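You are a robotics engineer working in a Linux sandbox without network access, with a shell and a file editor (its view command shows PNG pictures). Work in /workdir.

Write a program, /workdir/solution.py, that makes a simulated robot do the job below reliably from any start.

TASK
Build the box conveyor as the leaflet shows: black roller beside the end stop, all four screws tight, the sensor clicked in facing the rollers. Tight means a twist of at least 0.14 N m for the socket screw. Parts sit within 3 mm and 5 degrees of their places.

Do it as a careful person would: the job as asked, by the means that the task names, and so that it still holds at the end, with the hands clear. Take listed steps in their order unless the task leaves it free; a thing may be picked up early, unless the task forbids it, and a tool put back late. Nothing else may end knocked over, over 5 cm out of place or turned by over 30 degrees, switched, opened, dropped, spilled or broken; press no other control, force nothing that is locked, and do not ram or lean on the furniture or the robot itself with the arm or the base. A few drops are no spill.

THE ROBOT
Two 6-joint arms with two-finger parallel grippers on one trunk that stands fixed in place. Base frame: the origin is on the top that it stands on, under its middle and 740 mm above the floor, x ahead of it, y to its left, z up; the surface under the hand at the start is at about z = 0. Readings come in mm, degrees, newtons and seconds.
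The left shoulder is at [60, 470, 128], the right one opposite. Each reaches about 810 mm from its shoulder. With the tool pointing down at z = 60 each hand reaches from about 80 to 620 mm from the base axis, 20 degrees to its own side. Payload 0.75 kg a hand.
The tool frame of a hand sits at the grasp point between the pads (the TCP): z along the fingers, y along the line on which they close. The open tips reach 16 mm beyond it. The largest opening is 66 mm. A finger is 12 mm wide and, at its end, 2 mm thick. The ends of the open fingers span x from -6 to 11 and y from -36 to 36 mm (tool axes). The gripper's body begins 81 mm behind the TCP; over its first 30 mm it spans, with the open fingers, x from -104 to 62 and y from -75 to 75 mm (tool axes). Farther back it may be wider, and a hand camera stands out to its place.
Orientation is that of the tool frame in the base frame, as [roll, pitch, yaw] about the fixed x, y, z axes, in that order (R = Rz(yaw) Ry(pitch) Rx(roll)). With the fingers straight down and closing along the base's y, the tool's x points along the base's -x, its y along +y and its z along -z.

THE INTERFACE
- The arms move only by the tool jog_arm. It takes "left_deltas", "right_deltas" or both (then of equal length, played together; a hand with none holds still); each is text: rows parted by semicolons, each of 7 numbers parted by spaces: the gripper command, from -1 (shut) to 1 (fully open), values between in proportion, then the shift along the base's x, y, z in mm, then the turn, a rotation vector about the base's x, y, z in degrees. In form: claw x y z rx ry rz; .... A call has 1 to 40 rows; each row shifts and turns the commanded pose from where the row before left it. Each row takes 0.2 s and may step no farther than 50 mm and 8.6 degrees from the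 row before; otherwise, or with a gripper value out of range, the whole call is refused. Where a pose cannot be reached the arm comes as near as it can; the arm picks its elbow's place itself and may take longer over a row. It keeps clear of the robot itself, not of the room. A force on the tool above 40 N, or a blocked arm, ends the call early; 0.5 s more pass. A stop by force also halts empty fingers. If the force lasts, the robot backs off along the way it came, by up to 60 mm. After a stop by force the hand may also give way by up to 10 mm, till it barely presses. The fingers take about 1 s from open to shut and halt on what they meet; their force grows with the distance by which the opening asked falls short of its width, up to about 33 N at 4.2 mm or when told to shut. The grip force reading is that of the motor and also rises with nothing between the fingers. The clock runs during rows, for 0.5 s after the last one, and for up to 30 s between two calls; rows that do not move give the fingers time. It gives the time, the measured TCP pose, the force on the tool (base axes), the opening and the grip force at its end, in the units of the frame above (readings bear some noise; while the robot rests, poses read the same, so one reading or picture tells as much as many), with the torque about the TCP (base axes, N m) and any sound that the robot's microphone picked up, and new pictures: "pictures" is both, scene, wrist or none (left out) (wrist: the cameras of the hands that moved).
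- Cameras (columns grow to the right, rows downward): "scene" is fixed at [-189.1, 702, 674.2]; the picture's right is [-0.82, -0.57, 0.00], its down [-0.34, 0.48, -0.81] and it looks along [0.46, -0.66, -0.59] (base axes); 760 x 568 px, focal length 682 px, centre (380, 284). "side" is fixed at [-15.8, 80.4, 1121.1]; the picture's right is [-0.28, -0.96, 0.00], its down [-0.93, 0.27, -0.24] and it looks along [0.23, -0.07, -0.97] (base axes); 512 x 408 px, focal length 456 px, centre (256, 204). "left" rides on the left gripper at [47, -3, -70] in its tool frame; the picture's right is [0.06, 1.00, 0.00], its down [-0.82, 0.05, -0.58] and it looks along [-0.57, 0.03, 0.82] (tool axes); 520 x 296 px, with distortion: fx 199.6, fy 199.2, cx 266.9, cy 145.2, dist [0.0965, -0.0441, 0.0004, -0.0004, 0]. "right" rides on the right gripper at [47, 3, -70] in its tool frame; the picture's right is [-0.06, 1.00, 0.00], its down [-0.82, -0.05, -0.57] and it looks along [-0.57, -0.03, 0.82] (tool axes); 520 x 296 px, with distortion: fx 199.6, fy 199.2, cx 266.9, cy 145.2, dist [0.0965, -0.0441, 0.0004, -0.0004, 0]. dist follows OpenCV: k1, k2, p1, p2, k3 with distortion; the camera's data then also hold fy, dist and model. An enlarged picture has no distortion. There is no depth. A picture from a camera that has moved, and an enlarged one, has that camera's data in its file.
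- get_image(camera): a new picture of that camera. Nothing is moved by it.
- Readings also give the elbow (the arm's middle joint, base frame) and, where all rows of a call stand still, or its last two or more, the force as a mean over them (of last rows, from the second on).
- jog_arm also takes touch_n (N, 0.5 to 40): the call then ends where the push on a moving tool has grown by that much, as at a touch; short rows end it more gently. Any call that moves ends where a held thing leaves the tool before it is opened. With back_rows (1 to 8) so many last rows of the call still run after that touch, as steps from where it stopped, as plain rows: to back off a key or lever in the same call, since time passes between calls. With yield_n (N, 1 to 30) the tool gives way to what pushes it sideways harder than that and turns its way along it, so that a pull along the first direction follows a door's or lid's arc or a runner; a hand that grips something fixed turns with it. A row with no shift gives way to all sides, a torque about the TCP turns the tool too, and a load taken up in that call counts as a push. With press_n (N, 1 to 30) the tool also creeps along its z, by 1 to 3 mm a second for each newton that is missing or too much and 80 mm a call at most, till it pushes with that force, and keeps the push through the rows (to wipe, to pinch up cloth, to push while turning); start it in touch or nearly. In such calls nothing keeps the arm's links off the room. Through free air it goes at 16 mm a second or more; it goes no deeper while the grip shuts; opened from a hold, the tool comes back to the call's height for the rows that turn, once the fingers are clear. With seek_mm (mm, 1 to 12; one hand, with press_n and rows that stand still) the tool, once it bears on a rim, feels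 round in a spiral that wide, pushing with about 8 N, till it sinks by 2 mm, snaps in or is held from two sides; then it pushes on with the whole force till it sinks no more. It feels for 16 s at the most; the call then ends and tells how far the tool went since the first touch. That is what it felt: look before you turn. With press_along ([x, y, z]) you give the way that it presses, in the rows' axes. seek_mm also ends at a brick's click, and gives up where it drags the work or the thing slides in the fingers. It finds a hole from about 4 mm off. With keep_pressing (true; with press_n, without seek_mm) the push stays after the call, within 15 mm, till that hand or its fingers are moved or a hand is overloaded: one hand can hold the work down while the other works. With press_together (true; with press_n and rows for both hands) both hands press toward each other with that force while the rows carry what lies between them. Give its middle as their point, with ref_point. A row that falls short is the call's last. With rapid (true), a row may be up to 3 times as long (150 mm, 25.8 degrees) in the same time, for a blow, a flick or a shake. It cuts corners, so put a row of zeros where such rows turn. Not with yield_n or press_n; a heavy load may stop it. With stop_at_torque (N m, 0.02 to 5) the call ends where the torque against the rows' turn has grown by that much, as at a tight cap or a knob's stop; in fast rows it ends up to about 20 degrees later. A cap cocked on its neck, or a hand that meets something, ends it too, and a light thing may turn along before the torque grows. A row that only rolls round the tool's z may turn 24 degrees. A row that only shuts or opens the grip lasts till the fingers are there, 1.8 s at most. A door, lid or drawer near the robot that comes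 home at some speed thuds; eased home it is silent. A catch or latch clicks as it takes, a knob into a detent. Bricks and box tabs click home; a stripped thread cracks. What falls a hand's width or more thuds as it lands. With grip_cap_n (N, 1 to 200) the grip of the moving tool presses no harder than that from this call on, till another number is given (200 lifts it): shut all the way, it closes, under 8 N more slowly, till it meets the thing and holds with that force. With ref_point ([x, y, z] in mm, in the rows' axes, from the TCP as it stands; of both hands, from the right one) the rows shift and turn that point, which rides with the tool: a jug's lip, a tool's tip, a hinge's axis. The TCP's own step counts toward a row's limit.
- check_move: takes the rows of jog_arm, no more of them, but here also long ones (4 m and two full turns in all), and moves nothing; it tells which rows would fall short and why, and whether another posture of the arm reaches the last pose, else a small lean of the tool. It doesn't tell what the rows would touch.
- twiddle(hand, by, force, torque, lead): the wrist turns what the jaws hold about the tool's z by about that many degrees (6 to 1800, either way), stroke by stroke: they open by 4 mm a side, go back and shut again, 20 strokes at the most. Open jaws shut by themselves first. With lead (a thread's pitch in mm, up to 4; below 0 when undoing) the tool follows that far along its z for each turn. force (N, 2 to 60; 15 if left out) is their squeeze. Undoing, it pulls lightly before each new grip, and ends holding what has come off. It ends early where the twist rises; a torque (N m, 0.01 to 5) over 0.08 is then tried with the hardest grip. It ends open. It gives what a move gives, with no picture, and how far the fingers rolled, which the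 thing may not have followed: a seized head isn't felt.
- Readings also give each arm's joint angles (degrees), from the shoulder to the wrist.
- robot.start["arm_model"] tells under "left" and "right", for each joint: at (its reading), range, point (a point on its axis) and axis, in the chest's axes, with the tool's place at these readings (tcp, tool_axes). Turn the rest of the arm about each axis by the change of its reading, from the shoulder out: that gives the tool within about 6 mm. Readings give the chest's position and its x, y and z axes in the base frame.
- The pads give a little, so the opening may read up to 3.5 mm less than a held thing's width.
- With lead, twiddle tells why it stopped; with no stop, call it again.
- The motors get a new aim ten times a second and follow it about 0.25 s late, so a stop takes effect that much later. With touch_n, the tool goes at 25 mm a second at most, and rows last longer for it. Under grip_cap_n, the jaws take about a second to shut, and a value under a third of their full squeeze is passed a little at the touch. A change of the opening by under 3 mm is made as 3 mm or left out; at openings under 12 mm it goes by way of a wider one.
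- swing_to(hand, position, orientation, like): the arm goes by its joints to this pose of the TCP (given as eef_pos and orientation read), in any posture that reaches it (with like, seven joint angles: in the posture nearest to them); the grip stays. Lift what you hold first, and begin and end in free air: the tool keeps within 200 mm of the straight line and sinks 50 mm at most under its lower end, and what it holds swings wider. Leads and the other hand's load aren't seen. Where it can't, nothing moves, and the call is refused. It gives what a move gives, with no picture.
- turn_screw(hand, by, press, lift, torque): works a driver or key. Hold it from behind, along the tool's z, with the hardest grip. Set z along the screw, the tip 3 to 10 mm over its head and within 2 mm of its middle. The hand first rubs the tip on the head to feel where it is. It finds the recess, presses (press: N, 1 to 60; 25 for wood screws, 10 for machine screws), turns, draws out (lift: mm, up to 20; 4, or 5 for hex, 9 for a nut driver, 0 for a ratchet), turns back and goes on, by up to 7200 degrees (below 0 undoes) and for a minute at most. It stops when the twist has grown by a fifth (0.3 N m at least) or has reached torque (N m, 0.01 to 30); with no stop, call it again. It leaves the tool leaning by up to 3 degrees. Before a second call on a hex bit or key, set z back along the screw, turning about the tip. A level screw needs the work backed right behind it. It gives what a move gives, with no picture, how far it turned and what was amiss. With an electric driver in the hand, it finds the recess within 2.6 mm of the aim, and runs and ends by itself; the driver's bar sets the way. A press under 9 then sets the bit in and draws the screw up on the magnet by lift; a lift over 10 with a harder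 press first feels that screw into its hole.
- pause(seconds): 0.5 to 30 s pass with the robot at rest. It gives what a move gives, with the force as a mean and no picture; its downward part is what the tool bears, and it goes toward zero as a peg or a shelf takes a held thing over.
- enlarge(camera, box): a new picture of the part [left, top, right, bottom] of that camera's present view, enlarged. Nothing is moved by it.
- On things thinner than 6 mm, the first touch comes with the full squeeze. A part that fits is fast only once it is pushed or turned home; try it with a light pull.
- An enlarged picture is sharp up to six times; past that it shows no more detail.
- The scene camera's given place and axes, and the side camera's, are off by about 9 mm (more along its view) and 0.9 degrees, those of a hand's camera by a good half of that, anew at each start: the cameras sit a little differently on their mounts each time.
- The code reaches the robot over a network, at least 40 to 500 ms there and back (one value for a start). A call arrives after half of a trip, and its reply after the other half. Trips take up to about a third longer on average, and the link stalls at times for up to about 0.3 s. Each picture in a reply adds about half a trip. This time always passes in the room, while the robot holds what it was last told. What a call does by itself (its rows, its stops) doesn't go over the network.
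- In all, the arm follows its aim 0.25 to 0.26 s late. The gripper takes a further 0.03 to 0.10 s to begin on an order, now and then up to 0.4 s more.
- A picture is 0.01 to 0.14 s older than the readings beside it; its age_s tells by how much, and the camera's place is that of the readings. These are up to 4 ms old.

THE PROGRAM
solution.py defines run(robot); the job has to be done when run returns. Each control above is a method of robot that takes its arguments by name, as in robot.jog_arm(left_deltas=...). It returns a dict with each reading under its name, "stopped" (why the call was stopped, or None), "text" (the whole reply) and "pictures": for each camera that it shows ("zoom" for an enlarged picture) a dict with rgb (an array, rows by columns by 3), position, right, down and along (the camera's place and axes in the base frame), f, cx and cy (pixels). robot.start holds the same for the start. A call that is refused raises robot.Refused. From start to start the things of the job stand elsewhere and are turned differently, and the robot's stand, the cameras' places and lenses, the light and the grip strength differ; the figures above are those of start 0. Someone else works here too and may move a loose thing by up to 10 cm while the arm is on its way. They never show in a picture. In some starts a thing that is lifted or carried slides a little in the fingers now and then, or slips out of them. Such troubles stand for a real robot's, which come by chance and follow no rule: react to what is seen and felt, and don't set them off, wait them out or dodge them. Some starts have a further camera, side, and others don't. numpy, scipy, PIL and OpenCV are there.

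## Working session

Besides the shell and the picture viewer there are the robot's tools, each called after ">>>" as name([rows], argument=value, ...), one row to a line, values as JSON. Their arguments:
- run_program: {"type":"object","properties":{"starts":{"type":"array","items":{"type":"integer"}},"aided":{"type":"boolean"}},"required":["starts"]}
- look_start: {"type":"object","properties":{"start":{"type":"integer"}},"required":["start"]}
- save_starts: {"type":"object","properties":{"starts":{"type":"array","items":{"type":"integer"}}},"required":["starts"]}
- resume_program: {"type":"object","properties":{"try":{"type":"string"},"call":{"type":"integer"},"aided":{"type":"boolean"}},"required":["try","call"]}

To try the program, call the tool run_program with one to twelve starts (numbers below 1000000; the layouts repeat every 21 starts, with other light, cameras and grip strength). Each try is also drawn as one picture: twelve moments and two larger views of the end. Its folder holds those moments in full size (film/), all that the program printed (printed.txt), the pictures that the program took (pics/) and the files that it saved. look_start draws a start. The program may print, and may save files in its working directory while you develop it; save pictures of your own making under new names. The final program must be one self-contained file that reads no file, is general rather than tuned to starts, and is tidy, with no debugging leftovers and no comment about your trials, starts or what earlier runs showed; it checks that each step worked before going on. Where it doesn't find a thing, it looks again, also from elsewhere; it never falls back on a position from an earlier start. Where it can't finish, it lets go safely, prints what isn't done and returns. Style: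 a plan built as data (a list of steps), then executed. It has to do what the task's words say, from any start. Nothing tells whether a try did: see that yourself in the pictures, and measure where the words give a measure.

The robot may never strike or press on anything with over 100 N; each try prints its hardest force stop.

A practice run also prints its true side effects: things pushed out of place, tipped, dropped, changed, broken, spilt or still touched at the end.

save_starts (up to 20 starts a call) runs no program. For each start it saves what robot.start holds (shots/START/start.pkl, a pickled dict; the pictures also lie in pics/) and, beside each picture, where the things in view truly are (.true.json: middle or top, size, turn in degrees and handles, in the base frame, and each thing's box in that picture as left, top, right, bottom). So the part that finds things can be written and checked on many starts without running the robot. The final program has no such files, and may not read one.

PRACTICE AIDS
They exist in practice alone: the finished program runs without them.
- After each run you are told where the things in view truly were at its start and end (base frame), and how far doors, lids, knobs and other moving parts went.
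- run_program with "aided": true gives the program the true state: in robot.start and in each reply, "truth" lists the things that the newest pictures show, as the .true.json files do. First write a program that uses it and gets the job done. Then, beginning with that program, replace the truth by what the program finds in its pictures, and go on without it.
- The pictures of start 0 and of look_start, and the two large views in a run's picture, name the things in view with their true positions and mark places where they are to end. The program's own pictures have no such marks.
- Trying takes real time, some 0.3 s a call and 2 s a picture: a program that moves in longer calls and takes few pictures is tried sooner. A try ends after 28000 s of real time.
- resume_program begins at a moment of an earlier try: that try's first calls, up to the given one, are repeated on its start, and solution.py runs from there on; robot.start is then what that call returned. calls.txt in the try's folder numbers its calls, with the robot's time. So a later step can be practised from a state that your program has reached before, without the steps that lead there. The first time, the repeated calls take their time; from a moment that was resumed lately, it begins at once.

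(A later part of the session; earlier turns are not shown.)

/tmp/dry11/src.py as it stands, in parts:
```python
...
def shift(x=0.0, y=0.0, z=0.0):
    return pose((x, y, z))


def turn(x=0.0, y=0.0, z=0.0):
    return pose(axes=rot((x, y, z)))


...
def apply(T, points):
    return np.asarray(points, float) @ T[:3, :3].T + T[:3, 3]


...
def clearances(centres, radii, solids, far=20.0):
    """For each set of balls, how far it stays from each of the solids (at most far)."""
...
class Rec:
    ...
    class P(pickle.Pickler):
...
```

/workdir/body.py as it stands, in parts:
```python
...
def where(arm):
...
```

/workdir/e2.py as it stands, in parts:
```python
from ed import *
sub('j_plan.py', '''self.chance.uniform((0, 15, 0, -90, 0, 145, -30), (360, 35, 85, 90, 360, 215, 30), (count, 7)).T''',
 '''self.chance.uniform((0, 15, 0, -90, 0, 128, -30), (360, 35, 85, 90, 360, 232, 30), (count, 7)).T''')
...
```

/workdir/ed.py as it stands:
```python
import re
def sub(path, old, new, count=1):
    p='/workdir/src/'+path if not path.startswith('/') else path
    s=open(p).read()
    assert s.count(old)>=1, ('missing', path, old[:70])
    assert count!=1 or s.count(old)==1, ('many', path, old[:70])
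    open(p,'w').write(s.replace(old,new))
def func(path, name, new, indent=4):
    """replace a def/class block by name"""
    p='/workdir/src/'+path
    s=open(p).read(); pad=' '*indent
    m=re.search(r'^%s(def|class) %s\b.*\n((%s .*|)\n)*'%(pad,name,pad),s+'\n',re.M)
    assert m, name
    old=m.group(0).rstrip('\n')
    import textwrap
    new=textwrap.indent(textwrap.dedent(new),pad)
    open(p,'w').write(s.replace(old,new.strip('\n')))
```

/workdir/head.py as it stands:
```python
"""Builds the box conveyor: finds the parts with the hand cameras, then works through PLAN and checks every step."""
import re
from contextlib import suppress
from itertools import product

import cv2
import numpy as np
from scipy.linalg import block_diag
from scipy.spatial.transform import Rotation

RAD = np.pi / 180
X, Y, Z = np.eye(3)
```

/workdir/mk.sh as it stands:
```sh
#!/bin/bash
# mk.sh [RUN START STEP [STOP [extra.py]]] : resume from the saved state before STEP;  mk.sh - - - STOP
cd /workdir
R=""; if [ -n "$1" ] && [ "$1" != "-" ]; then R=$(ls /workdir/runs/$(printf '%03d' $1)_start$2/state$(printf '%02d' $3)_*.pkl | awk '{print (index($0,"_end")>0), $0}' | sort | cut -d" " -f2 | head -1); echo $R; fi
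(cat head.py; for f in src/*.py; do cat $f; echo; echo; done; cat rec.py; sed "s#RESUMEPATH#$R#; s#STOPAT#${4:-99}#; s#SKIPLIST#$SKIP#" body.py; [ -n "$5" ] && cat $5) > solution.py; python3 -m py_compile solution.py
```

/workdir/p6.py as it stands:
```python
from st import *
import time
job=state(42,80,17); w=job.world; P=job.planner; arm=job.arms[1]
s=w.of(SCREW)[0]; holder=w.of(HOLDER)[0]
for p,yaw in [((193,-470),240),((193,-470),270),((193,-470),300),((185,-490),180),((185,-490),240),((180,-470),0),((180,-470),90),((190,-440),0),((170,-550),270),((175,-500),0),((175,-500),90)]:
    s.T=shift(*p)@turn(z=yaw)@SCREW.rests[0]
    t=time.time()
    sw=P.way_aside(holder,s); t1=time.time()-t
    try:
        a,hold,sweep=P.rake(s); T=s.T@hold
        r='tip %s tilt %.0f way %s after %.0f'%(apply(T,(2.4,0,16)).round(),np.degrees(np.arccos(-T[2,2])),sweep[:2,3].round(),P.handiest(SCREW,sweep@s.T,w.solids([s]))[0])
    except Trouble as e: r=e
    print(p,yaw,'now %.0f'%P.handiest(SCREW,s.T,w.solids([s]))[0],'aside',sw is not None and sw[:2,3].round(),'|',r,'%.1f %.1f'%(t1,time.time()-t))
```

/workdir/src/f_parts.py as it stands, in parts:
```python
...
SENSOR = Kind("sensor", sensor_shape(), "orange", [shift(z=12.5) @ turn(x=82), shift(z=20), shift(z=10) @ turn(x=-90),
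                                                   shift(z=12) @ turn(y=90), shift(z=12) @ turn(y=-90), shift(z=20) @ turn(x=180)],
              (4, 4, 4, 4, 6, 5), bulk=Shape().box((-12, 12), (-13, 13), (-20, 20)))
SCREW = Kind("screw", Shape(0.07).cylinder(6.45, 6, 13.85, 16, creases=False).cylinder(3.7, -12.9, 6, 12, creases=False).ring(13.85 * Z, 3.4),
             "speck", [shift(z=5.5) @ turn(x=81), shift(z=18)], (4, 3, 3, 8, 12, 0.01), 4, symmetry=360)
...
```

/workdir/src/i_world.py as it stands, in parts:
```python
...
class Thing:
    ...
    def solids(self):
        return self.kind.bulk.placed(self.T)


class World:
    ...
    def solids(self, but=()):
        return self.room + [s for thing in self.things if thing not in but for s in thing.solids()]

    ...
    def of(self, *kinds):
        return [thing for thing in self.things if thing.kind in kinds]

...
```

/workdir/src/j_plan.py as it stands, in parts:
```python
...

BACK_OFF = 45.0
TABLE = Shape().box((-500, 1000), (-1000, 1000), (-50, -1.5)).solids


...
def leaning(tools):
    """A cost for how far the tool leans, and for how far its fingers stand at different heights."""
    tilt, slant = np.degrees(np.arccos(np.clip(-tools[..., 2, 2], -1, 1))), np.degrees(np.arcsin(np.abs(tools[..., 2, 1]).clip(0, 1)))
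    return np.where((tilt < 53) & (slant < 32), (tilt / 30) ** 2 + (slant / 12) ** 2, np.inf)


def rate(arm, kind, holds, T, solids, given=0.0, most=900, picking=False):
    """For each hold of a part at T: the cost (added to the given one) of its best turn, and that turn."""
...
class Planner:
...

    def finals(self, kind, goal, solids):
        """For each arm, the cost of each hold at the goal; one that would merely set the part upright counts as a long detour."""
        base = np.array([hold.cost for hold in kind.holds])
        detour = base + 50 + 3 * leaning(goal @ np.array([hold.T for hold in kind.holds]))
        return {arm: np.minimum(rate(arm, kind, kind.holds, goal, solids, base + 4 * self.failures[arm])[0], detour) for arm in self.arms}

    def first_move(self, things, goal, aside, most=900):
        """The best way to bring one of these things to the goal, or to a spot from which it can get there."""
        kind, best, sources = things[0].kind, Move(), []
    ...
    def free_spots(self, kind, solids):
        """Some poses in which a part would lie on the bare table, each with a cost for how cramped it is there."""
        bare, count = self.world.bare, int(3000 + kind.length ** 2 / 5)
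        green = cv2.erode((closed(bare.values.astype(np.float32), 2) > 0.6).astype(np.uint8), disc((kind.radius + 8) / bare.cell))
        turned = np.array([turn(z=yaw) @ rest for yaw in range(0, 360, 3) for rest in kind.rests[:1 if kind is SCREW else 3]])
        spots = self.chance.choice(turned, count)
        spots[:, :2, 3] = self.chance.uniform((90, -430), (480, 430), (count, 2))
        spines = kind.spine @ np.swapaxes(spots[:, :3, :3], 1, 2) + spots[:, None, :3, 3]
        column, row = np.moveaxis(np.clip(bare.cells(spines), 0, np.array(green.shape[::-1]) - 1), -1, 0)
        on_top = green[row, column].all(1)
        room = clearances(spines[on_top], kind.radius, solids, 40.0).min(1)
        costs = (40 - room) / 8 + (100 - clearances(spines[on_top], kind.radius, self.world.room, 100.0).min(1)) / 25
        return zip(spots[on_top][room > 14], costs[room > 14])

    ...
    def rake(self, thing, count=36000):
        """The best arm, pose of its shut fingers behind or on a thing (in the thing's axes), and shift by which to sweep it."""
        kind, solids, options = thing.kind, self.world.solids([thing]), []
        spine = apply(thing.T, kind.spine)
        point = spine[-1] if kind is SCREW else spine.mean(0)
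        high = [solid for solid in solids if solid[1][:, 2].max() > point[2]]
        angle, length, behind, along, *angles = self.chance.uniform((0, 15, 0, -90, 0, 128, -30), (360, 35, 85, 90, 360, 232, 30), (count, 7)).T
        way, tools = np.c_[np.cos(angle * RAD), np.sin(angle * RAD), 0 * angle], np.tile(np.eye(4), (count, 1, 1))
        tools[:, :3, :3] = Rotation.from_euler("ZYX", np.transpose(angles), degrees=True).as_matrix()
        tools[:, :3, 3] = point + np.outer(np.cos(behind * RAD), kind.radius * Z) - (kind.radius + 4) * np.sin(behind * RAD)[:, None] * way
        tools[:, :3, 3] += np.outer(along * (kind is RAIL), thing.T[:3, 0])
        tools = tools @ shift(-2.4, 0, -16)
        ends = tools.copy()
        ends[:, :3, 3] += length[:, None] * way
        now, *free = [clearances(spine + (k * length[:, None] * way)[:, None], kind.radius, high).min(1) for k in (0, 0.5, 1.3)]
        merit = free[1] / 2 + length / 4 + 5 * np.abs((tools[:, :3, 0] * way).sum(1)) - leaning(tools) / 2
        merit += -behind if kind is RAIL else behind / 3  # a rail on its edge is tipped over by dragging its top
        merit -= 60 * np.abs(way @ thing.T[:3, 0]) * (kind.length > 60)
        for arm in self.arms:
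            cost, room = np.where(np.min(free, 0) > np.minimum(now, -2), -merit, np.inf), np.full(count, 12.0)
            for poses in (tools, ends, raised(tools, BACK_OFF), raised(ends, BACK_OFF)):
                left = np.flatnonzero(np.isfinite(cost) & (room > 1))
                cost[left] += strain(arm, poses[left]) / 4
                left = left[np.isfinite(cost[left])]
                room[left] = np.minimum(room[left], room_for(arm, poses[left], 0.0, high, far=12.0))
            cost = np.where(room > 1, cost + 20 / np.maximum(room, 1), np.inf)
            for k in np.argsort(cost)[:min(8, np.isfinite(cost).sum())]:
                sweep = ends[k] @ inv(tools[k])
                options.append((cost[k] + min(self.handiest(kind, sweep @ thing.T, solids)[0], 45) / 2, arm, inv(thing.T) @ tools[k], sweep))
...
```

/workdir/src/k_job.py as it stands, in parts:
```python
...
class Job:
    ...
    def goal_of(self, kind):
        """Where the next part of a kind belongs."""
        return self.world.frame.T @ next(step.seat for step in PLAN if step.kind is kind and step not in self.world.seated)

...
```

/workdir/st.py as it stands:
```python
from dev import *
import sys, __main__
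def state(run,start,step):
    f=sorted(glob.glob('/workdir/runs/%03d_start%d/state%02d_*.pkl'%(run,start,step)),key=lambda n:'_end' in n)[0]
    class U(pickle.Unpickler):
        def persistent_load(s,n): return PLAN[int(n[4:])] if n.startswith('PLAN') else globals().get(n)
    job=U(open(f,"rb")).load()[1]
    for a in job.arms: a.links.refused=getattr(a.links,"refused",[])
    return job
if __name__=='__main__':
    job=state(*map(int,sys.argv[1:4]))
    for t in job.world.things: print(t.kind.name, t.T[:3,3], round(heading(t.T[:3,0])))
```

View /workdir/o.png

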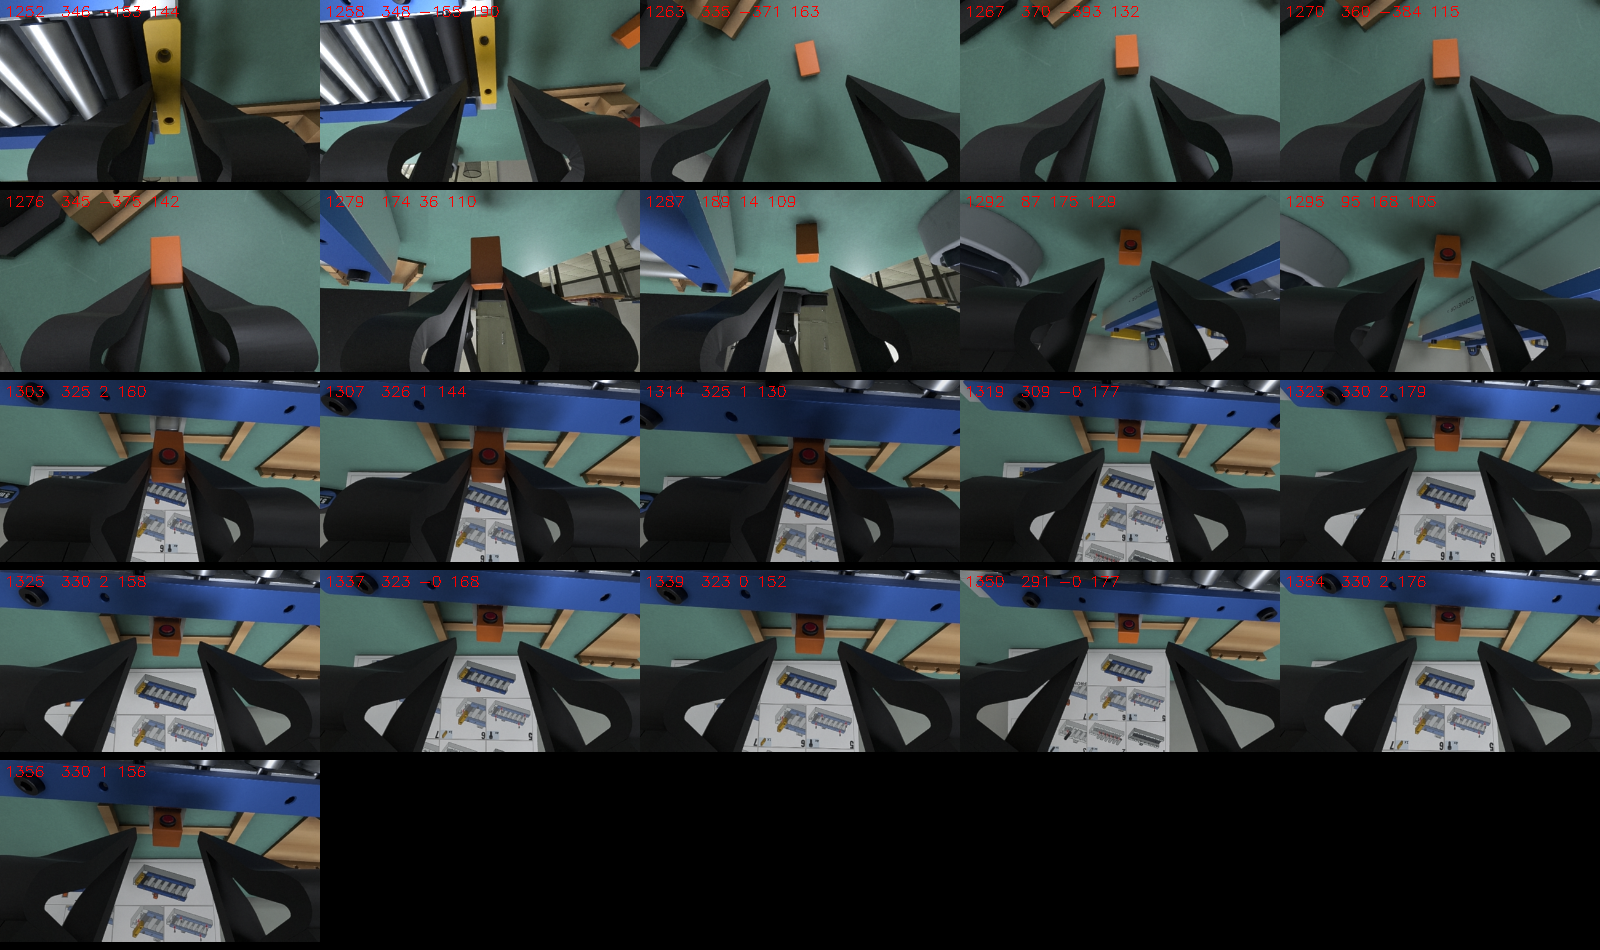

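```bash
cd /workdir && cat > p7.py <<'EOF'
from st import *
import time
job=state(40,53,20); w=job.world; P=job.planner
s=w.of(SENSOR)[0]; goal=job.goal_of(SENSOR)
def which(T): return int(np.argmax([r[2,:3]@T[2,:3] for r in SENSOR.rests]))
for p,yaw in product([(430,-372),(390,-380),(110,-237)],(0,45,90,180,270)):
    s.T=shift(*p)@turn(z=yaw)@SENSOR.rests[5]; out=[]; t=time.time()
    for k in range(6):
        m=P.first_move([s],goal,False)
        if m.arm is None: out.append('none'); break
        if m.spot is None: out.append('direct %.0f'%m.cost); break
        out.append('%s->%d@%.0f,%.0f'%(m.arm.side[0],which(m.spot),*m.spot[:2,3])); s.T=m.spot
    print(p,yaw,*out,'%.0fs'%(time.time()-t))
EOF
python3 p7.py
```

```text
(430, -372) 0 r->2@478,-418 direct 5 1s
(430, -372) 45 none 1s
(430, -372) 90 none 0s
(430, -372) 180 r->2@443,-410 direct 5 1s
(430, -372) 270 r->2@476,-429 direct 5 1s
(390, -380) 0 r->2@380,-406 direct 5 1s
(390, -380) 45 none 2s
(390, -380) 90 r->2@400,-419 direct 5 1s
(390, -380) 180 r->2@412,-423 direct 5 1s
(390, -380) 270 r->2@437,-407 direct 5 1s
(110, -237) 0 r->2@465,-427 direct 5 1s
(110, -237) 45 r->2@396,-427 direct 5 1s
(110, -237) 90 r->2@461,-404 direct 5 1s
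(110, -237) 180 none 1s
(110, -237) 270 none 1s
```

```bash
cd /workdir && cat > e5.py <<'EOF'
from ed import *
func('j_plan.py', 'finals', '''
def finals(self, kind, goal, solids):
    """For each arm, the cost of each hold at the goal; one that would merely set the part upright counts as a long detour,
    and one that would merely lay it flat as a longer one."""
    base, tools = np.array([hold.cost for hold in kind.holds]), goal @ np.array([hold.T for hold in kind.holds])
    detour = base + np.minimum(50 + 3 * leaning(tools), np.where(tools[:, 2, 2] < 0.78, 85, np.inf))
    return {arm: np.minimum(rate(arm, kind, kind.holds, goal, solids, base + 4 * self.failures[arm])[0], detour) for arm in self.arms}
''')
sub('j_plan.py', '''bare, count = self.world.bare, int(3000 + kind.length ** 2 / 5)''', '''bare, rests = self.world.bare, kind.rests[:1] if kind is SCREW else kind.rests
        count = int(max(3000, 1000 * len(rests)) + kind.length ** 2 / 5)''')
sub('j_plan.py', '''for rest in kind.rests[:1 if kind is SCREW else 3]])''', '''for rest in rests])''')
sub('j_plan.py', '''        point = spine[-1] if kind is SCREW else spine.mean(0)
''', '''        point = spine[-1] if kind is SCREW else np.r_[spine.mean(0)[:2], spine[:, 2].max()]
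''')
sub('j_plan.py', '''        for arm in self.arms:
            cost, room = np.where(np.min(free, 0) > np.minimum(now, -2), -merit, np.inf), np.full(count, 12.0)
''', '''        tips = TIPS @ np.swapaxes(tools[:, :3, :3], 1, 2) + tools[:, None, :3, 3]
        merit[clearances(tips, 0.0, thing.solids()).min(1) < -3] = -np.inf
        for arm in self.arms:
            cost, room = np.where(np.min(free, 0) > np.minimum(now, -2), -merit, np.inf), np.full(count, 12.0)
''')
sub('j_plan.py', '''BACK_OFF = 45.0
''', '''BACK_OFF = 45.0
TIPS = np.array(list(product((-3, 8), (-2, 2), (16, 8))), float)
''')
EOF
PYTHONPATH=. python3 e5.py; python3 p7.py; python3 p6.py
cat > p8.py <<'EOF'
from st import *
job=state(40,53,20); w=job.world; P=job.planner
s=w.of(SENSOR)[0]
for r,yaw in product(range(6),(0,40)):
    s.T=shift(400,-380)@turn(z=yaw)@SENSOR.rests[r]
    a,hold,sweep=P.rake(s); T=s.T@hold
    print(r,yaw,'tip',(apply(T,(2.4,0,16))-(400,-380,0)).round(),'tilt %.0f'%np.degrees(np.arccos(-T[2,2])),'way',sweep[:2,3].round())
EOF
python3 p8.py
```

```text
(430, -372) 0 r->2@416,-420 direct 5 2s
(430, -372) 45 r->5@414,-406 r->2@433,-411 direct 5 5s
(430, -372) 90 r->4@432,-404 direct 21 2s
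(430, -372) 180 r->2@420,-418 direct 5 2s
(430, -372) 270 r->2@443,-429 direct 5 2s
(390, -380) 0 r->2@467,-424 direct 5 3s
(390, -380) 45 r->4@433,-415 direct 21 2s
(390, -380) 90 r->2@411,-419 direct 5 2s
(390, -380) 180 r->2@429,-422 direct 5 2s
(390, -380) 270 r->2@444,-409 direct 5 2s
(110, -237) 0 r->2@467,-428 direct 5 2s
(110, -237) 45 r->2@467,-425 direct 5 2s
(110, -237) 90 r->2@461,-418 direct 5 2s
(110, -237) 180 r->4@411,-407 direct 21 2s
(110, -237) 270 r->5@393,-239 r->5@412,-416 r->2@392,-417 direct 5 6s
(193, -470) 240 now inf aside [-18.  31.] | tip [ 184. -455.    8.] tilt 43 way [  3. -35.] after 2 0.6 2.2
(193, -470) 270 now inf aside [-18.  31.] | tip [ 179. -461.    8.] tilt 51 way [ 14. -28.] after 1 0.4 1.9
(193, -470) 300 now inf aside [-18.  31.] | tip [ 182. -465.    8.] tilt 48 way [  7. -27.] after 2 0.5 2.1
(185, -490) 180 now inf aside [-18.  31.] | tip [ 182. -470.    8.] tilt 38 way [  7. -26.] after 1 0.5 2.1
(185, -490) 240 now inf aside [-18.  31.] | tip [ 179. -475.    9.] tilt 40 way [ -6. -27.] after 4 0.6 2.3
(180, -470) 0 now inf aside [-18.  31.] | tip [ 178. -490.    8.] tilt 43 way [ 4. 20.] after inf 0.5 2.2
(180, -470) 90 now 9 aside False | tip [ 185. -461.    8.] tilt 37 way [ 15. -31.] after 1 0.6 2.3
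(190, -440) 0 now inf aside False | tip [ 188. -445.   13.] tilt 35 way [ 11. -31.] after 2 0.5 2.0
(170, -550) 270 now inf aside False | tip [ 153. -557.    8.] tilt 38 way [24. 23.] after 1 0.6 2.3
(175, -500) 0 now inf aside False | tip [ 174. -499.    8.] tilt 50 way [  2. -28.] after 5 0.6 2.1
(175, -500) 90 now 2 aside False | tip [ 178. -492.    8.] tilt 43 way [ 21. -23.] after 0 0.7 2.3
0 0 tip [-17.   2.  16.] tilt 21 way [34. -5.]
0 40 tip [-16.  -4.  15.] tilt 4 way [34.  8.]
1 0 tip [-16.  -7.  33.] tilt 8 way [31. 13.]
1 40 tip [-10. -14.  34.] tilt 8 way [20. 28.]
2 0 tip [15. -8. 11.] tilt 14 way [-29.  16.]
2 40 tip [ 8. 15. 11.] tilt 6 way [-17. -30.]
3 0 tip [ -4. -16.  13.] tilt 14 way [ 8. 31.]
3 40 tip [-5. 16. 13.] tilt 10 way [ 11. -32.]
4 0 tip [  7. -16.  13.] tilt 10 way [-13.  32.]
4 40 tip [-7. 15. 14.] tilt 8 way [ 15. -31.]
5 0 tip [-0. 17. 34.] tilt 8 way [  0. -32.]
5 40 tip [-11. -13.  34.] tilt 9 way [22. 25.]
```

```bash
cd /workdir && SKIP="2,3,4,5,6,7,8,9,10,11,12,13,14,15,16,17,18" ./mk.sh - - - 22 && grep -n "^SKIP\|^STOP\|^RESUME" solution.py
```

```text
2228:RESUME = ''
2229:STOP = 22
2230:SKIP = [2,3,4,5,6,7,8,9,10,11,12,13,14,15,16,17,18]
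```

>>> run_program(starts=[536,557,578,522,543,503,504,510], aided=true)

```text
start 536: the program ran to its end; ended at 316 s after 196 calls; force stops 0; side effects: none; picture: runs/053_start536/film.png
truly, at the start (base frame, mm): steel roller middle [284.0, 403.0, 18.0], turned -30.0 degrees; steel roller middle [242.0, 306.0, 22.0], turned -89.0 degrees; steel roller middle [243.0, 258.0, 22.0], turned -89.0 degrees; steel roller middle [248.0, 167.0, 18.0], turned -179.0 degrees; steel roller middle [470.0, 319.0, 18.0], turned 151.0 degrees; steel roller middle [445.0, 231.0, 22.0], turned -88.0 degrees; brake roller middle [447.0, 183.0, 22.0], turned -88.0 degrees; guide rail middle [384.0, -92.0, 14.0], turned 80.0 degrees; guide rail middle [479.0, -78.0, 19.0], turned -93.0 degrees; end stop middle [428.0, -319.0, 16.0], turned 68.0 degrees; socket screw middle [205.0, -287.0, 5.0], turned -124.0 degrees; socket screw middle [264.0, -429.0, 18.0], turned -102.0 degrees; socket screw middle [89.0, -318.0, 5.0], turned 150.0 degrees; socket screw middle [197.0, -560.0, 5.0], turned -88.0 degrees; box sensor middle [341.0, -313.0, 11.0], turned -95.0 degrees; roller rest middle [242.0, 282.0, 14.0], turned -89.0 degrees
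truly, at the end (base frame, mm): steel roller middle [284.0, 403.0, 18.0], turned -30.0 degrees; steel roller middle [242.0, 306.0, 22.0], turned -89.0 degrees; steel roller middle [243.0, 258.0, 22.0], turned -89.0 degrees; steel roller middle [248.0, 167.0, 18.0], turned -179.0 degrees; steel roller middle [470.0, 319.0, 18.0], turned 151.0 degrees; steel roller middle [445.0, 231.0, 22.0], turned -88.0 degrees; brake roller middle [447.0, 183.0, 22.0], turned -88.0 degrees; guide rail middle [384.0, -92.0, 14.0], turned 80.0 degrees; guide rail middle [479.0, -78.0, 19.0], turned -93.0 degrees; end stop middle [253.0, -255.0, 56.0], turned -90.0 degrees; socket screw middle [264.0, -429.0, 18.0], turned -102.0 degrees; socket screw middle [89.0, -318.0, 5.0], turned 150.0 degrees; socket screw middle [197.0, -560.0, 5.0], turned -88.0 degrees; box sensor middle [349.0, -90.0, 66.0], turned -90.0 degrees; rail rest middle [449.0, -77.0, 6.0], turned -93.0 degrees; leaflet middle [615.0, -75.0, 133.0], turned -90.0 degrees
86 0 63 146 19

start 557: the program ran to its end; ended at 292 s after 186 calls; force stops 0; side effects: none; picture: runs/053_start557/film.png
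truly, at the start (base frame, mm): steel roller middle [284.0, 403.0, 18.0], turned -30.0 degrees; steel roller middle [242.0, 306.0, 22.0], turned -89.0 degrees; steel roller middle [243.0, 258.0, 22.0], turned -89.0 degrees; steel roller middle [248.0, 167.0, 18.0], turned -179.0 degrees; steel roller middle [470.0, 319.0, 18.0], turned 151.0 degrees; steel roller middle [445.0, 231.0, 22.0], turned -88.0 degrees; brake roller middle [447.0, 183.0, 22.0], turned -88.0 degrees; guide rail middle [384.0, -92.0, 14.0], turned 80.0 degrees; guide rail middle [479.0, -78.0, 19.0], turned -93.0 degrees; end stop middle [428.0, -319.0, 16.0], turned 68.0 degrees; socket screw middle [264.0, -429.0, 18.0], turned -102.0 degrees; socket screw middle [89.0, -318.0, 5.0], turned 150.0 degrees; socket screw middle [197.0, -560.0, 5.0], turned -88.0 degrees; box sensor middle [341.0, -313.0, 11.0], turned -95.0 degrees; rail rest middle [449.0, -77.0, 6.0], turned -93.0 degrees; roller rest middle [445.0, 231.0, 14.0], turned -88.0 degrees
truly, at the end (base frame, mm): steel roller middle [284.0, 403.0, 18.0], turned -30.0 degrees; steel roller middle [242.0, 306.0, 22.0], turned -89.0 degrees; steel roller middle [243.0, 258.0, 22.0], turned -89.0 degrees; steel roller middle [248.0, 167.0, 18.0], turned -179.0 degrees; steel roller middle [470.0, 319.0, 18.0], turned 151.0 degrees; steel roller middle [445.0, 231.0, 22.0], turned -88.0 degrees; brake roller middle [447.0, 183.0, 22.0], turned -88.0 degrees; guide rail middle [384.0, -92.0, 14.0], turned 80.0 degrees; guide rail middle [479.0, -78.0, 19.0], turned -93.0 degrees; end stop middle [253.0, -255.0, 56.0], turned -90.0 degrees; socket screw middle [264.0, -429.0, 18.0], turned -102.0 degrees; socket screw middle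 [89.0, -318.0, 5.0], turned 150.0 degrees; socket screw middle [197.0, -560.0, 5.0], turned -88.0 degrees; box sensor middle [349.0, -90.0, 66.0], turned -90.0 degrees; rail rest middle [449.0, -77.0, 6.0], turned -93.0 degrees; leaflet middle [615.0, -75.0, 133.0], turned -90.0 degrees
85 0 62 124 19

start 578: the program ran to its end; ended at 304 s after 182 calls; force stops 0; side effects: none; picture: runs/053_start578/film.png
truly, at the start (base frame, mm): steel roller middle [284.0, 403.0, 18.0], turned -30.0 degrees; steel roller middle [242.0, 306.0, 22.0], turned -89.0 degrees; steel roller middle [243.0, 258.0, 22.0], turned -89.0 degrees; steel roller middle [248.0, 167.0, 18.0], turned -179.0 degrees; steel roller middle [470.0, 319.0, 18.0], turned 151.0 degrees; steel roller middle [445.0, 231.0, 22.0], turned -88.0 degrees; brake roller middle [447.0, 183.0, 22.0], turned -88.0 degrees; guide rail middle [384.0, -92.0, 14.0], turned 80.0 degrees; guide rail middle [479.0, -78.0, 19.0], turned -93.0 degrees; end stop middle [428.0, -319.0, 16.0], turned 68.0 degrees; socket screw middle [264.0, -429.0, 18.0], turned -102.0 degrees; socket screw middle [89.0, -318.0, 5.0], turned 150.0 degrees; socket screw middle [197.0, -560.0, 5.0], turned -88.0 degrees; box sensor middle [341.0, -313.0, 11.0], turned -95.0 degrees; roller rest middle [445.0, 231.0, 14.0], turned -88.0 degrees; roller rest middle [242.0, 282.0, 14.0], turned -89.0 degrees
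truly, at the end (base frame, mm): steel roller middle [284.0, 403.0, 18.0], turned -30.0 degrees; steel roller middle [242.0, 306.0, 22.0], turned -89.0 degrees; steel roller middle [243.0, 258.0, 22.0], turned -89.0 degrees; steel roller middle [248.0, 167.0, 18.0], turned -179.0 degrees; steel roller middle [470.0, 319.0, 18.0], turned 151.0 degrees; steel roller middle [445.0, 231.0, 22.0], turned -88.0 degrees; brake roller middle [447.0, 183.0, 22.0], turned -88.0 degrees; guide rail middle [384.0, -92.0, 14.0], turned 80.0 degrees; guide rail middle [479.0, -78.0, 19.0], turned -93.0 degrees; end stop middle [253.0, -255.0, 56.0], turned 90.0 degrees; socket screw middle [264.0, -429.0, 18.0], turned -102.0 degrees; socket screw middle [89.0, -318.0, 5.0], turned 150.0 degrees; socket screw middle [197.0, -560.0, 5.0], turned -88.0 degrees; box sensor middle [349.0, -90.0, 66.0], turned -90.0 degrees; rail rest middle [449.0, -77.0, 6.0], turned -93.0 degrees; leaflet middle [615.0, -75.0, 133.0], turned -90.0 degrees
91 0 62 127 22

start 522: the program ran to its end; ended at 316 s after 163 calls; force stops 0; side effects: none; picture: runs/053_start522/film.png
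truly, at the start (base frame, mm): steel roller middle [260.0, 418.0, 14.0], turned -125.0 degrees; steel roller middle [256.0, 259.0, 22.0], turned -89.0 degrees; steel roller middle [256.0, 211.0, 22.0], turned -89.0 degrees; steel roller middle [257.0, 163.0, 22.0], turned -89.0 degrees; steel roller middle [543.0, 299.0, 22.0], turned -114.0 degrees; steel roller middle [523.0, 255.0, 22.0], turned -114.0 degrees; brake roller middle [474.0, 142.0, 14.0], turned -129.0 degrees; guide rail middle [466.0, -70.0, 19.0], turned -90.0 degrees; guide rail middle [526.0, -70.0, 19.0], turned -90.0 degrees; end stop middle [456.0, -293.0, 16.0], turned -76.0 degrees; socket screw middle [286.0, -417.0, 18.0], turned -84.0 degrees; socket screw middle [212.0, -531.0, 5.0], turned 61.0 degrees; socket screw middle [294.0, -493.0, 18.0], turned -84.0 degrees; box sensor middle [537.0, -408.0, 11.0], turned -46.0 degrees; roller rest middle [256.0, 235.0, 14.0], turned -89.0 degrees; rail rest middle [496.0, -70.0, 6.0], turned -90.0 degrees
truly, at the end (base frame, mm): steel roller middle [260.0, 418.0, 14.0], turned -125.0 degrees; steel roller middle [256.0, 259.0, 22.0], turned -89.0 degrees; steel roller middle [256.0, 211.0, 22.0], turned -89.0 degrees; steel roller middle [257.0, 163.0, 22.0], turned -89.0 degrees; steel roller middle [543.0, 299.0, 22.0], turned -114.0 degrees; steel roller middle [523.0, 255.0, 22.0], turned -114.0 degrees; brake roller middle [474.0, 142.0, 14.0], turned -129.0 degrees; guide rail middle [466.0, -70.0, 19.0], turned -90.0 degrees; guide rail middle [526.0, -70.0, 19.0], turned -90.0 degrees; end stop middle [303.0, -255.0, 56.0], turned -90.0 degrees; socket screw middle [286.0, -417.0, 18.0], turned -84.0 degrees; socket screw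 middle [212.0, -531.0, 5.0], turned 61.0 degrees; socket screw middle [294.0, -493.0, 18.0], turned -84.0 degrees; box sensor middle [399.0, -90.0, 66.0], turned -90.0 degrees; rail rest middle [496.0, -70.0, 6.0], turned -90.0 degrees; leaflet middle [669.0, -107.0, 133.0], turned -90.0 degrees
101 0 65 123 25

start 543: the program ran to its end; ended at 251 s after 156 calls; force stops 0; side effects: none; picture: runs/053_start543/film.png
truly, at the start (base frame, mm): steel roller middle [260.0, 418.0, 14.0], turned -125.0 degrees; steel roller middle [256.0, 259.0, 22.0], turned -89.0 degrees; steel roller middle [256.0, 211.0, 22.0], turned -89.0 degrees; steel roller middle [257.0, 163.0, 22.0], turned -89.0 degrees; steel roller middle [543.0, 299.0, 22.0], turned -114.0 degrees; steel roller middle [523.0, 255.0, 22.0], turned -114.0 degrees; brake roller middle [474.0, 142.0, 14.0], turned -129.0 degrees; guide rail middle [466.0, -70.0, 19.0], turned -90.0 degrees; guide rail middle [526.0, -70.0, 19.0], turned -90.0 degrees; end stop middle [456.0, -293.0, 16.0], turned -76.0 degrees; socket screw middle [211.0, -313.0, 5.0], turned -40.0 degrees; socket screw middle [286.0, -417.0, 18.0], turned -84.0 degrees; socket screw middle [212.0, -531.0, 5.0], turned 61.0 degrees; socket screw middle [294.0, -493.0, 18.0], turned -84.0 degrees; box sensor middle [537.0, -408.0, 11.0], turned -46.0 degrees; roller rest middle [256.0, 235.0, 14.0], turned -89.0 degrees
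truly, at the end (base frame, mm): steel roller middle [260.0, 418.0, 14.0], turned -125.0 degrees; steel roller middle [256.0, 259.0, 22.0], turned -89.0 degrees; steel roller middle [256.0, 211.0, 22.0], turned -89.0 degrees; steel roller middle [257.0, 163.0, 22.0], turned -89.0 degrees; steel roller middle [543.0, 299.0, 22.0], turned -114.0 degrees; steel roller middle [523.0, 255.0, 22.0], turned -114.0 degrees; brake roller middle [474.0, 142.0, 14.0], turned -129.0 degrees; guide rail middle [466.0, -70.0, 19.0], turned -90.0 degrees; guide rail middle [526.0, -70.0, 19.0], turned -90.0 degrees; end stop middle [303.0, -255.0, 56.0], turned 90.0 degrees; socket screw middle [211.0, -313.0, 5.0], turned -40.0 degrees; socket screw middle [286.0, -417.0, 18.0], turned -84.0 degrees; socket screw middle [212.0, -531.0, 5.0], turned 61.0 degrees; socket screw middle [294.0, -493.0, 18.0], turned -84.0 degrees; box sensor middle [399.0, -90.0, 66.0], turned -90.0 degrees; rail rest middle [496.0, -70.0, 6.0], turned -90.0 degrees
84 0 58 91 16

start 503: the program ran to its end; ended at 280 s after 151 calls; force stops 0; side effects: none; picture: runs/053_start503/film.png
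truly, at the start (base frame, mm): steel roller middle [404.0, 521.0, 14.0], turned -109.0 degrees; steel roller middle [280.0, 377.0, 22.0], turned -104.0 degrees; steel roller middle [269.0, 330.0, 22.0], turned -104.0 degrees; steel roller middle [257.0, 283.0, 22.0], turned -104.0 degrees; steel roller middle [489.0, 384.0, 14.0], turned 81.0 degrees; steel roller middle [470.0, 288.0, 22.0], turned -91.0 degrees; brake roller middle [469.0, 240.0, 22.0], turned -91.0 degrees; guide rail middle [430.0, 26.0, 19.0], turned -87.0 degrees; guide rail middle [490.0, 29.0, 19.0], turned -87.0 degrees; end stop middle [430.0, -269.0, 16.0], turned 33.0 degrees; socket screw middle [327.0, -231.0, 5.0], turned 98.0 degrees; socket screw middle [134.0, -325.0, 5.0], turned -109.0 degrees; socket screw middle [186.0, -306.0, 18.0], turned -87.0 degrees; socket screw middle [188.0, -344.0, 18.0], turned -87.0 degrees; box sensor middle [321.0, -359.0, 11.0], turned 54.0 degrees; roller rest middle [470.0, 289.0, 14.0], turned -91.0 degrees
truly, at the end (base frame, mm): steel roller middle [404.0, 521.0, 14.0], turned -109.0 degrees; steel roller middle [280.0, 377.0, 22.0], turned -104.0 degrees; steel roller middle [269.0, 330.0, 22.0], turned -104.0 degrees; steel roller middle [257.0, 283.0, 22.0], turned -104.0 degrees; steel roller middle [489.0, 384.0, 14.0], turned 81.0 degrees; steel roller middle [470.0, 288.0, 22.0], turned -91.0 degrees; brake roller middle [469.0, 240.0, 22.0], turned -91.0 degrees; guide rail middle [430.0, 26.0, 19.0], turned -87.0 degrees; guide rail middle [490.0, 29.0, 19.0], turned -87.0 degrees; end stop middle [303.0, -155.0, 56.0], turned 90.0 degrees; socket screw middle [327.0, -231.0, 5.0], turned 98.0 degrees; socket screw middle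 [186.0, -306.0, 18.0], turned -87.0 degrees; socket screw middle [188.0, -344.0, 18.0], turned -87.0 degrees; box sensor middle [399.0, 10.0, 66.0], turned -90.0 degrees; rail rest middle [460.0, 27.0, 6.0], turned -87.0 degrees; hex driver middle [191.0, -386.0, 65.0], turned -87.0 degrees
98 0 66 94 21

start 504: the program ran to its end; ended at 677 s after 403 calls; force stops 11, the hardest at 71 N; side effects: none; picture: runs/053_start504/film.png
truly, at the start (base frame, mm): steel roller middle [296.0, 390.0, 14.0], turned 140.0 degrees; steel roller middle [126.0, 277.0, 22.0], turned -57.0 degrees; steel roller middle [152.0, 236.0, 22.0], turned -57.0 degrees; steel roller middle [178.0, 196.0, 22.0], turned -57.0 degrees; steel roller middle [430.0, 322.0, 18.0], turned -44.0 degrees; steel roller middle [426.0, 233.0, 22.0], turned -91.0 degrees; brake roller middle [426.0, 185.0, 22.0], turned -91.0 degrees; guide rail middle [253.0, -51.0, 13.0], turned -86.0 degrees; guide rail middle [423.0, -235.0, 17.0], turned 97.0 degrees; end stop middle [352.0, -367.0, 16.0], turned -165.0 degrees; socket screw middle [242.0, -274.0, 5.0], turned -145.0 degrees; socket screw middle [258.0, -453.0, 18.0], turned -94.0 degrees; socket screw middle [255.0, -491.0, 18.0], turned -94.0 degrees; box sensor middle [395.0, -466.0, 11.0], turned -73.0 degrees; rail rest middle [414.0, -91.0, 6.0], turned -93.0 degrees; roller rest middle [426.0, 233.0, 14.0], turned -91.0 degrees
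truly, at the end (base frame, mm): steel roller middle [296.0, 390.0, 14.0], turned 140.0 degrees; steel roller middle [126.0, 277.0, 22.0], turned -57.0 degrees; steel roller middle [152.0, 236.0, 22.0], turned -57.0 degrees; steel roller middle [178.0, 196.0, 22.0], turned -57.0 degrees; steel roller middle [430.0, 322.0, 18.0], turned -44.0 degrees; steel roller middle [426.0, 233.0, 22.0], turned -91.0 degrees; brake roller middle [426.0, 185.0, 22.0], turned -91.0 degrees; guide rail middle [96.0, -65.0, 7.0], turned -106.0 degrees; guide rail middle [423.0, -235.0, 17.0], turned 97.0 degrees; end stop middle [253.0, -255.0, 56.0], turned -90.0 degrees; socket screw middle [258.0, -453.0, 18.0], turned -94.0 degrees; socket screw middle [255.0, -491.0, 18.0], turned -94.0 degrees; box sensor middle [349.0, -90.0, 66.0], turned -90.0 degrees; rail rest middle [414.0, -91.0, 6.0], turned -93.0 degrees; leaflet middle [600.0, -89.0, 133.0], turned -86.0 degrees; roller rest middle [426.0, 233.0, 14.0], turned -91.0 degrees
86 55 29 485 20

start 510: the program ran to its end; ended at 296 s after 172 calls; force stops 0; side effects: none; picture: runs/053_start510/film.png
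truly, at the start (base frame, mm): steel roller middle [220.0, 376.0, 17.0], turned 140.0 degrees; steel roller middle [179.0, 274.0, 22.0], turned -86.0 degrees; steel roller middle [182.0, 226.0, 22.0], turned -86.0 degrees; steel roller middle [186.0, 179.0, 22.0], turned -86.0 degrees; steel roller middle [446.0, 285.0, 22.0], turned -99.0 degrees; steel roller middle [439.0, 238.0, 22.0], turned -99.0 degrees; brake roller middle [432.0, 190.0, 22.0], turned -99.0 degrees; guide rail middle [407.0, -30.0, 19.0], turned -96.0 degrees; guide rail middle [466.0, -36.0, 19.0], turned -96.0 degrees; end stop middle [341.0, -329.0, 16.0], turned -78.0 degrees; socket screw middle [244.0, -301.0, 5.0], turned -121.0 degrees; socket screw middle [235.0, -338.0, 10.0], turned 76.0 degrees; socket screw middle [215.0, -441.0, 18.0], turned -80.0 degrees; socket screw middle [222.0, -478.0, 18.0], turned -80.0 degrees; box sensor middle [418.0, -455.0, 11.0], turned -21.0 degrees; rail rest middle [436.0, -33.0, 6.0], turned -96.0 degrees
truly, at the end (base frame, mm): steel roller middle [220.0, 376.0, 17.0], turned 140.0 degrees; steel roller middle [179.0, 274.0, 22.0], turned -86.0 degrees; steel roller middle [182.0, 226.0, 22.0], turned -86.0 degrees; steel roller middle [186.0, 179.0, 22.0], turned -86.0 degrees; steel roller middle [446.0, 285.0, 22.0], turned -99.0 degrees; steel roller middle [439.0, 238.0, 22.0], turned -99.0 degrees; brake roller middle [432.0, 190.0, 22.0], turned -99.0 degrees; guide rail middle [407.0, -30.0, 19.0], turned -96.0 degrees; guide rail middle [466.0, -36.0, 19.0], turned -96.0 degrees; end stop middle [253.0, -255.0, 56.0], turned 90.0 degrees; socket screw middle [244.0, -301.0, 5.0], turned -121.0 degrees; socket screw middle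 [235.0, -338.0, 10.0], turned 76.0 degrees; socket screw middle [215.0, -441.0, 18.0], turned -80.0 degrees; socket screw middle [222.0, -478.0, 18.0], turned -80.0 degrees; box sensor middle [349.0, -90.0, 66.0], turned -90.0 degrees; rail rest middle [436.0, -33.0, 6.0], turned -96.0 degrees
93 0 63 118 20
```

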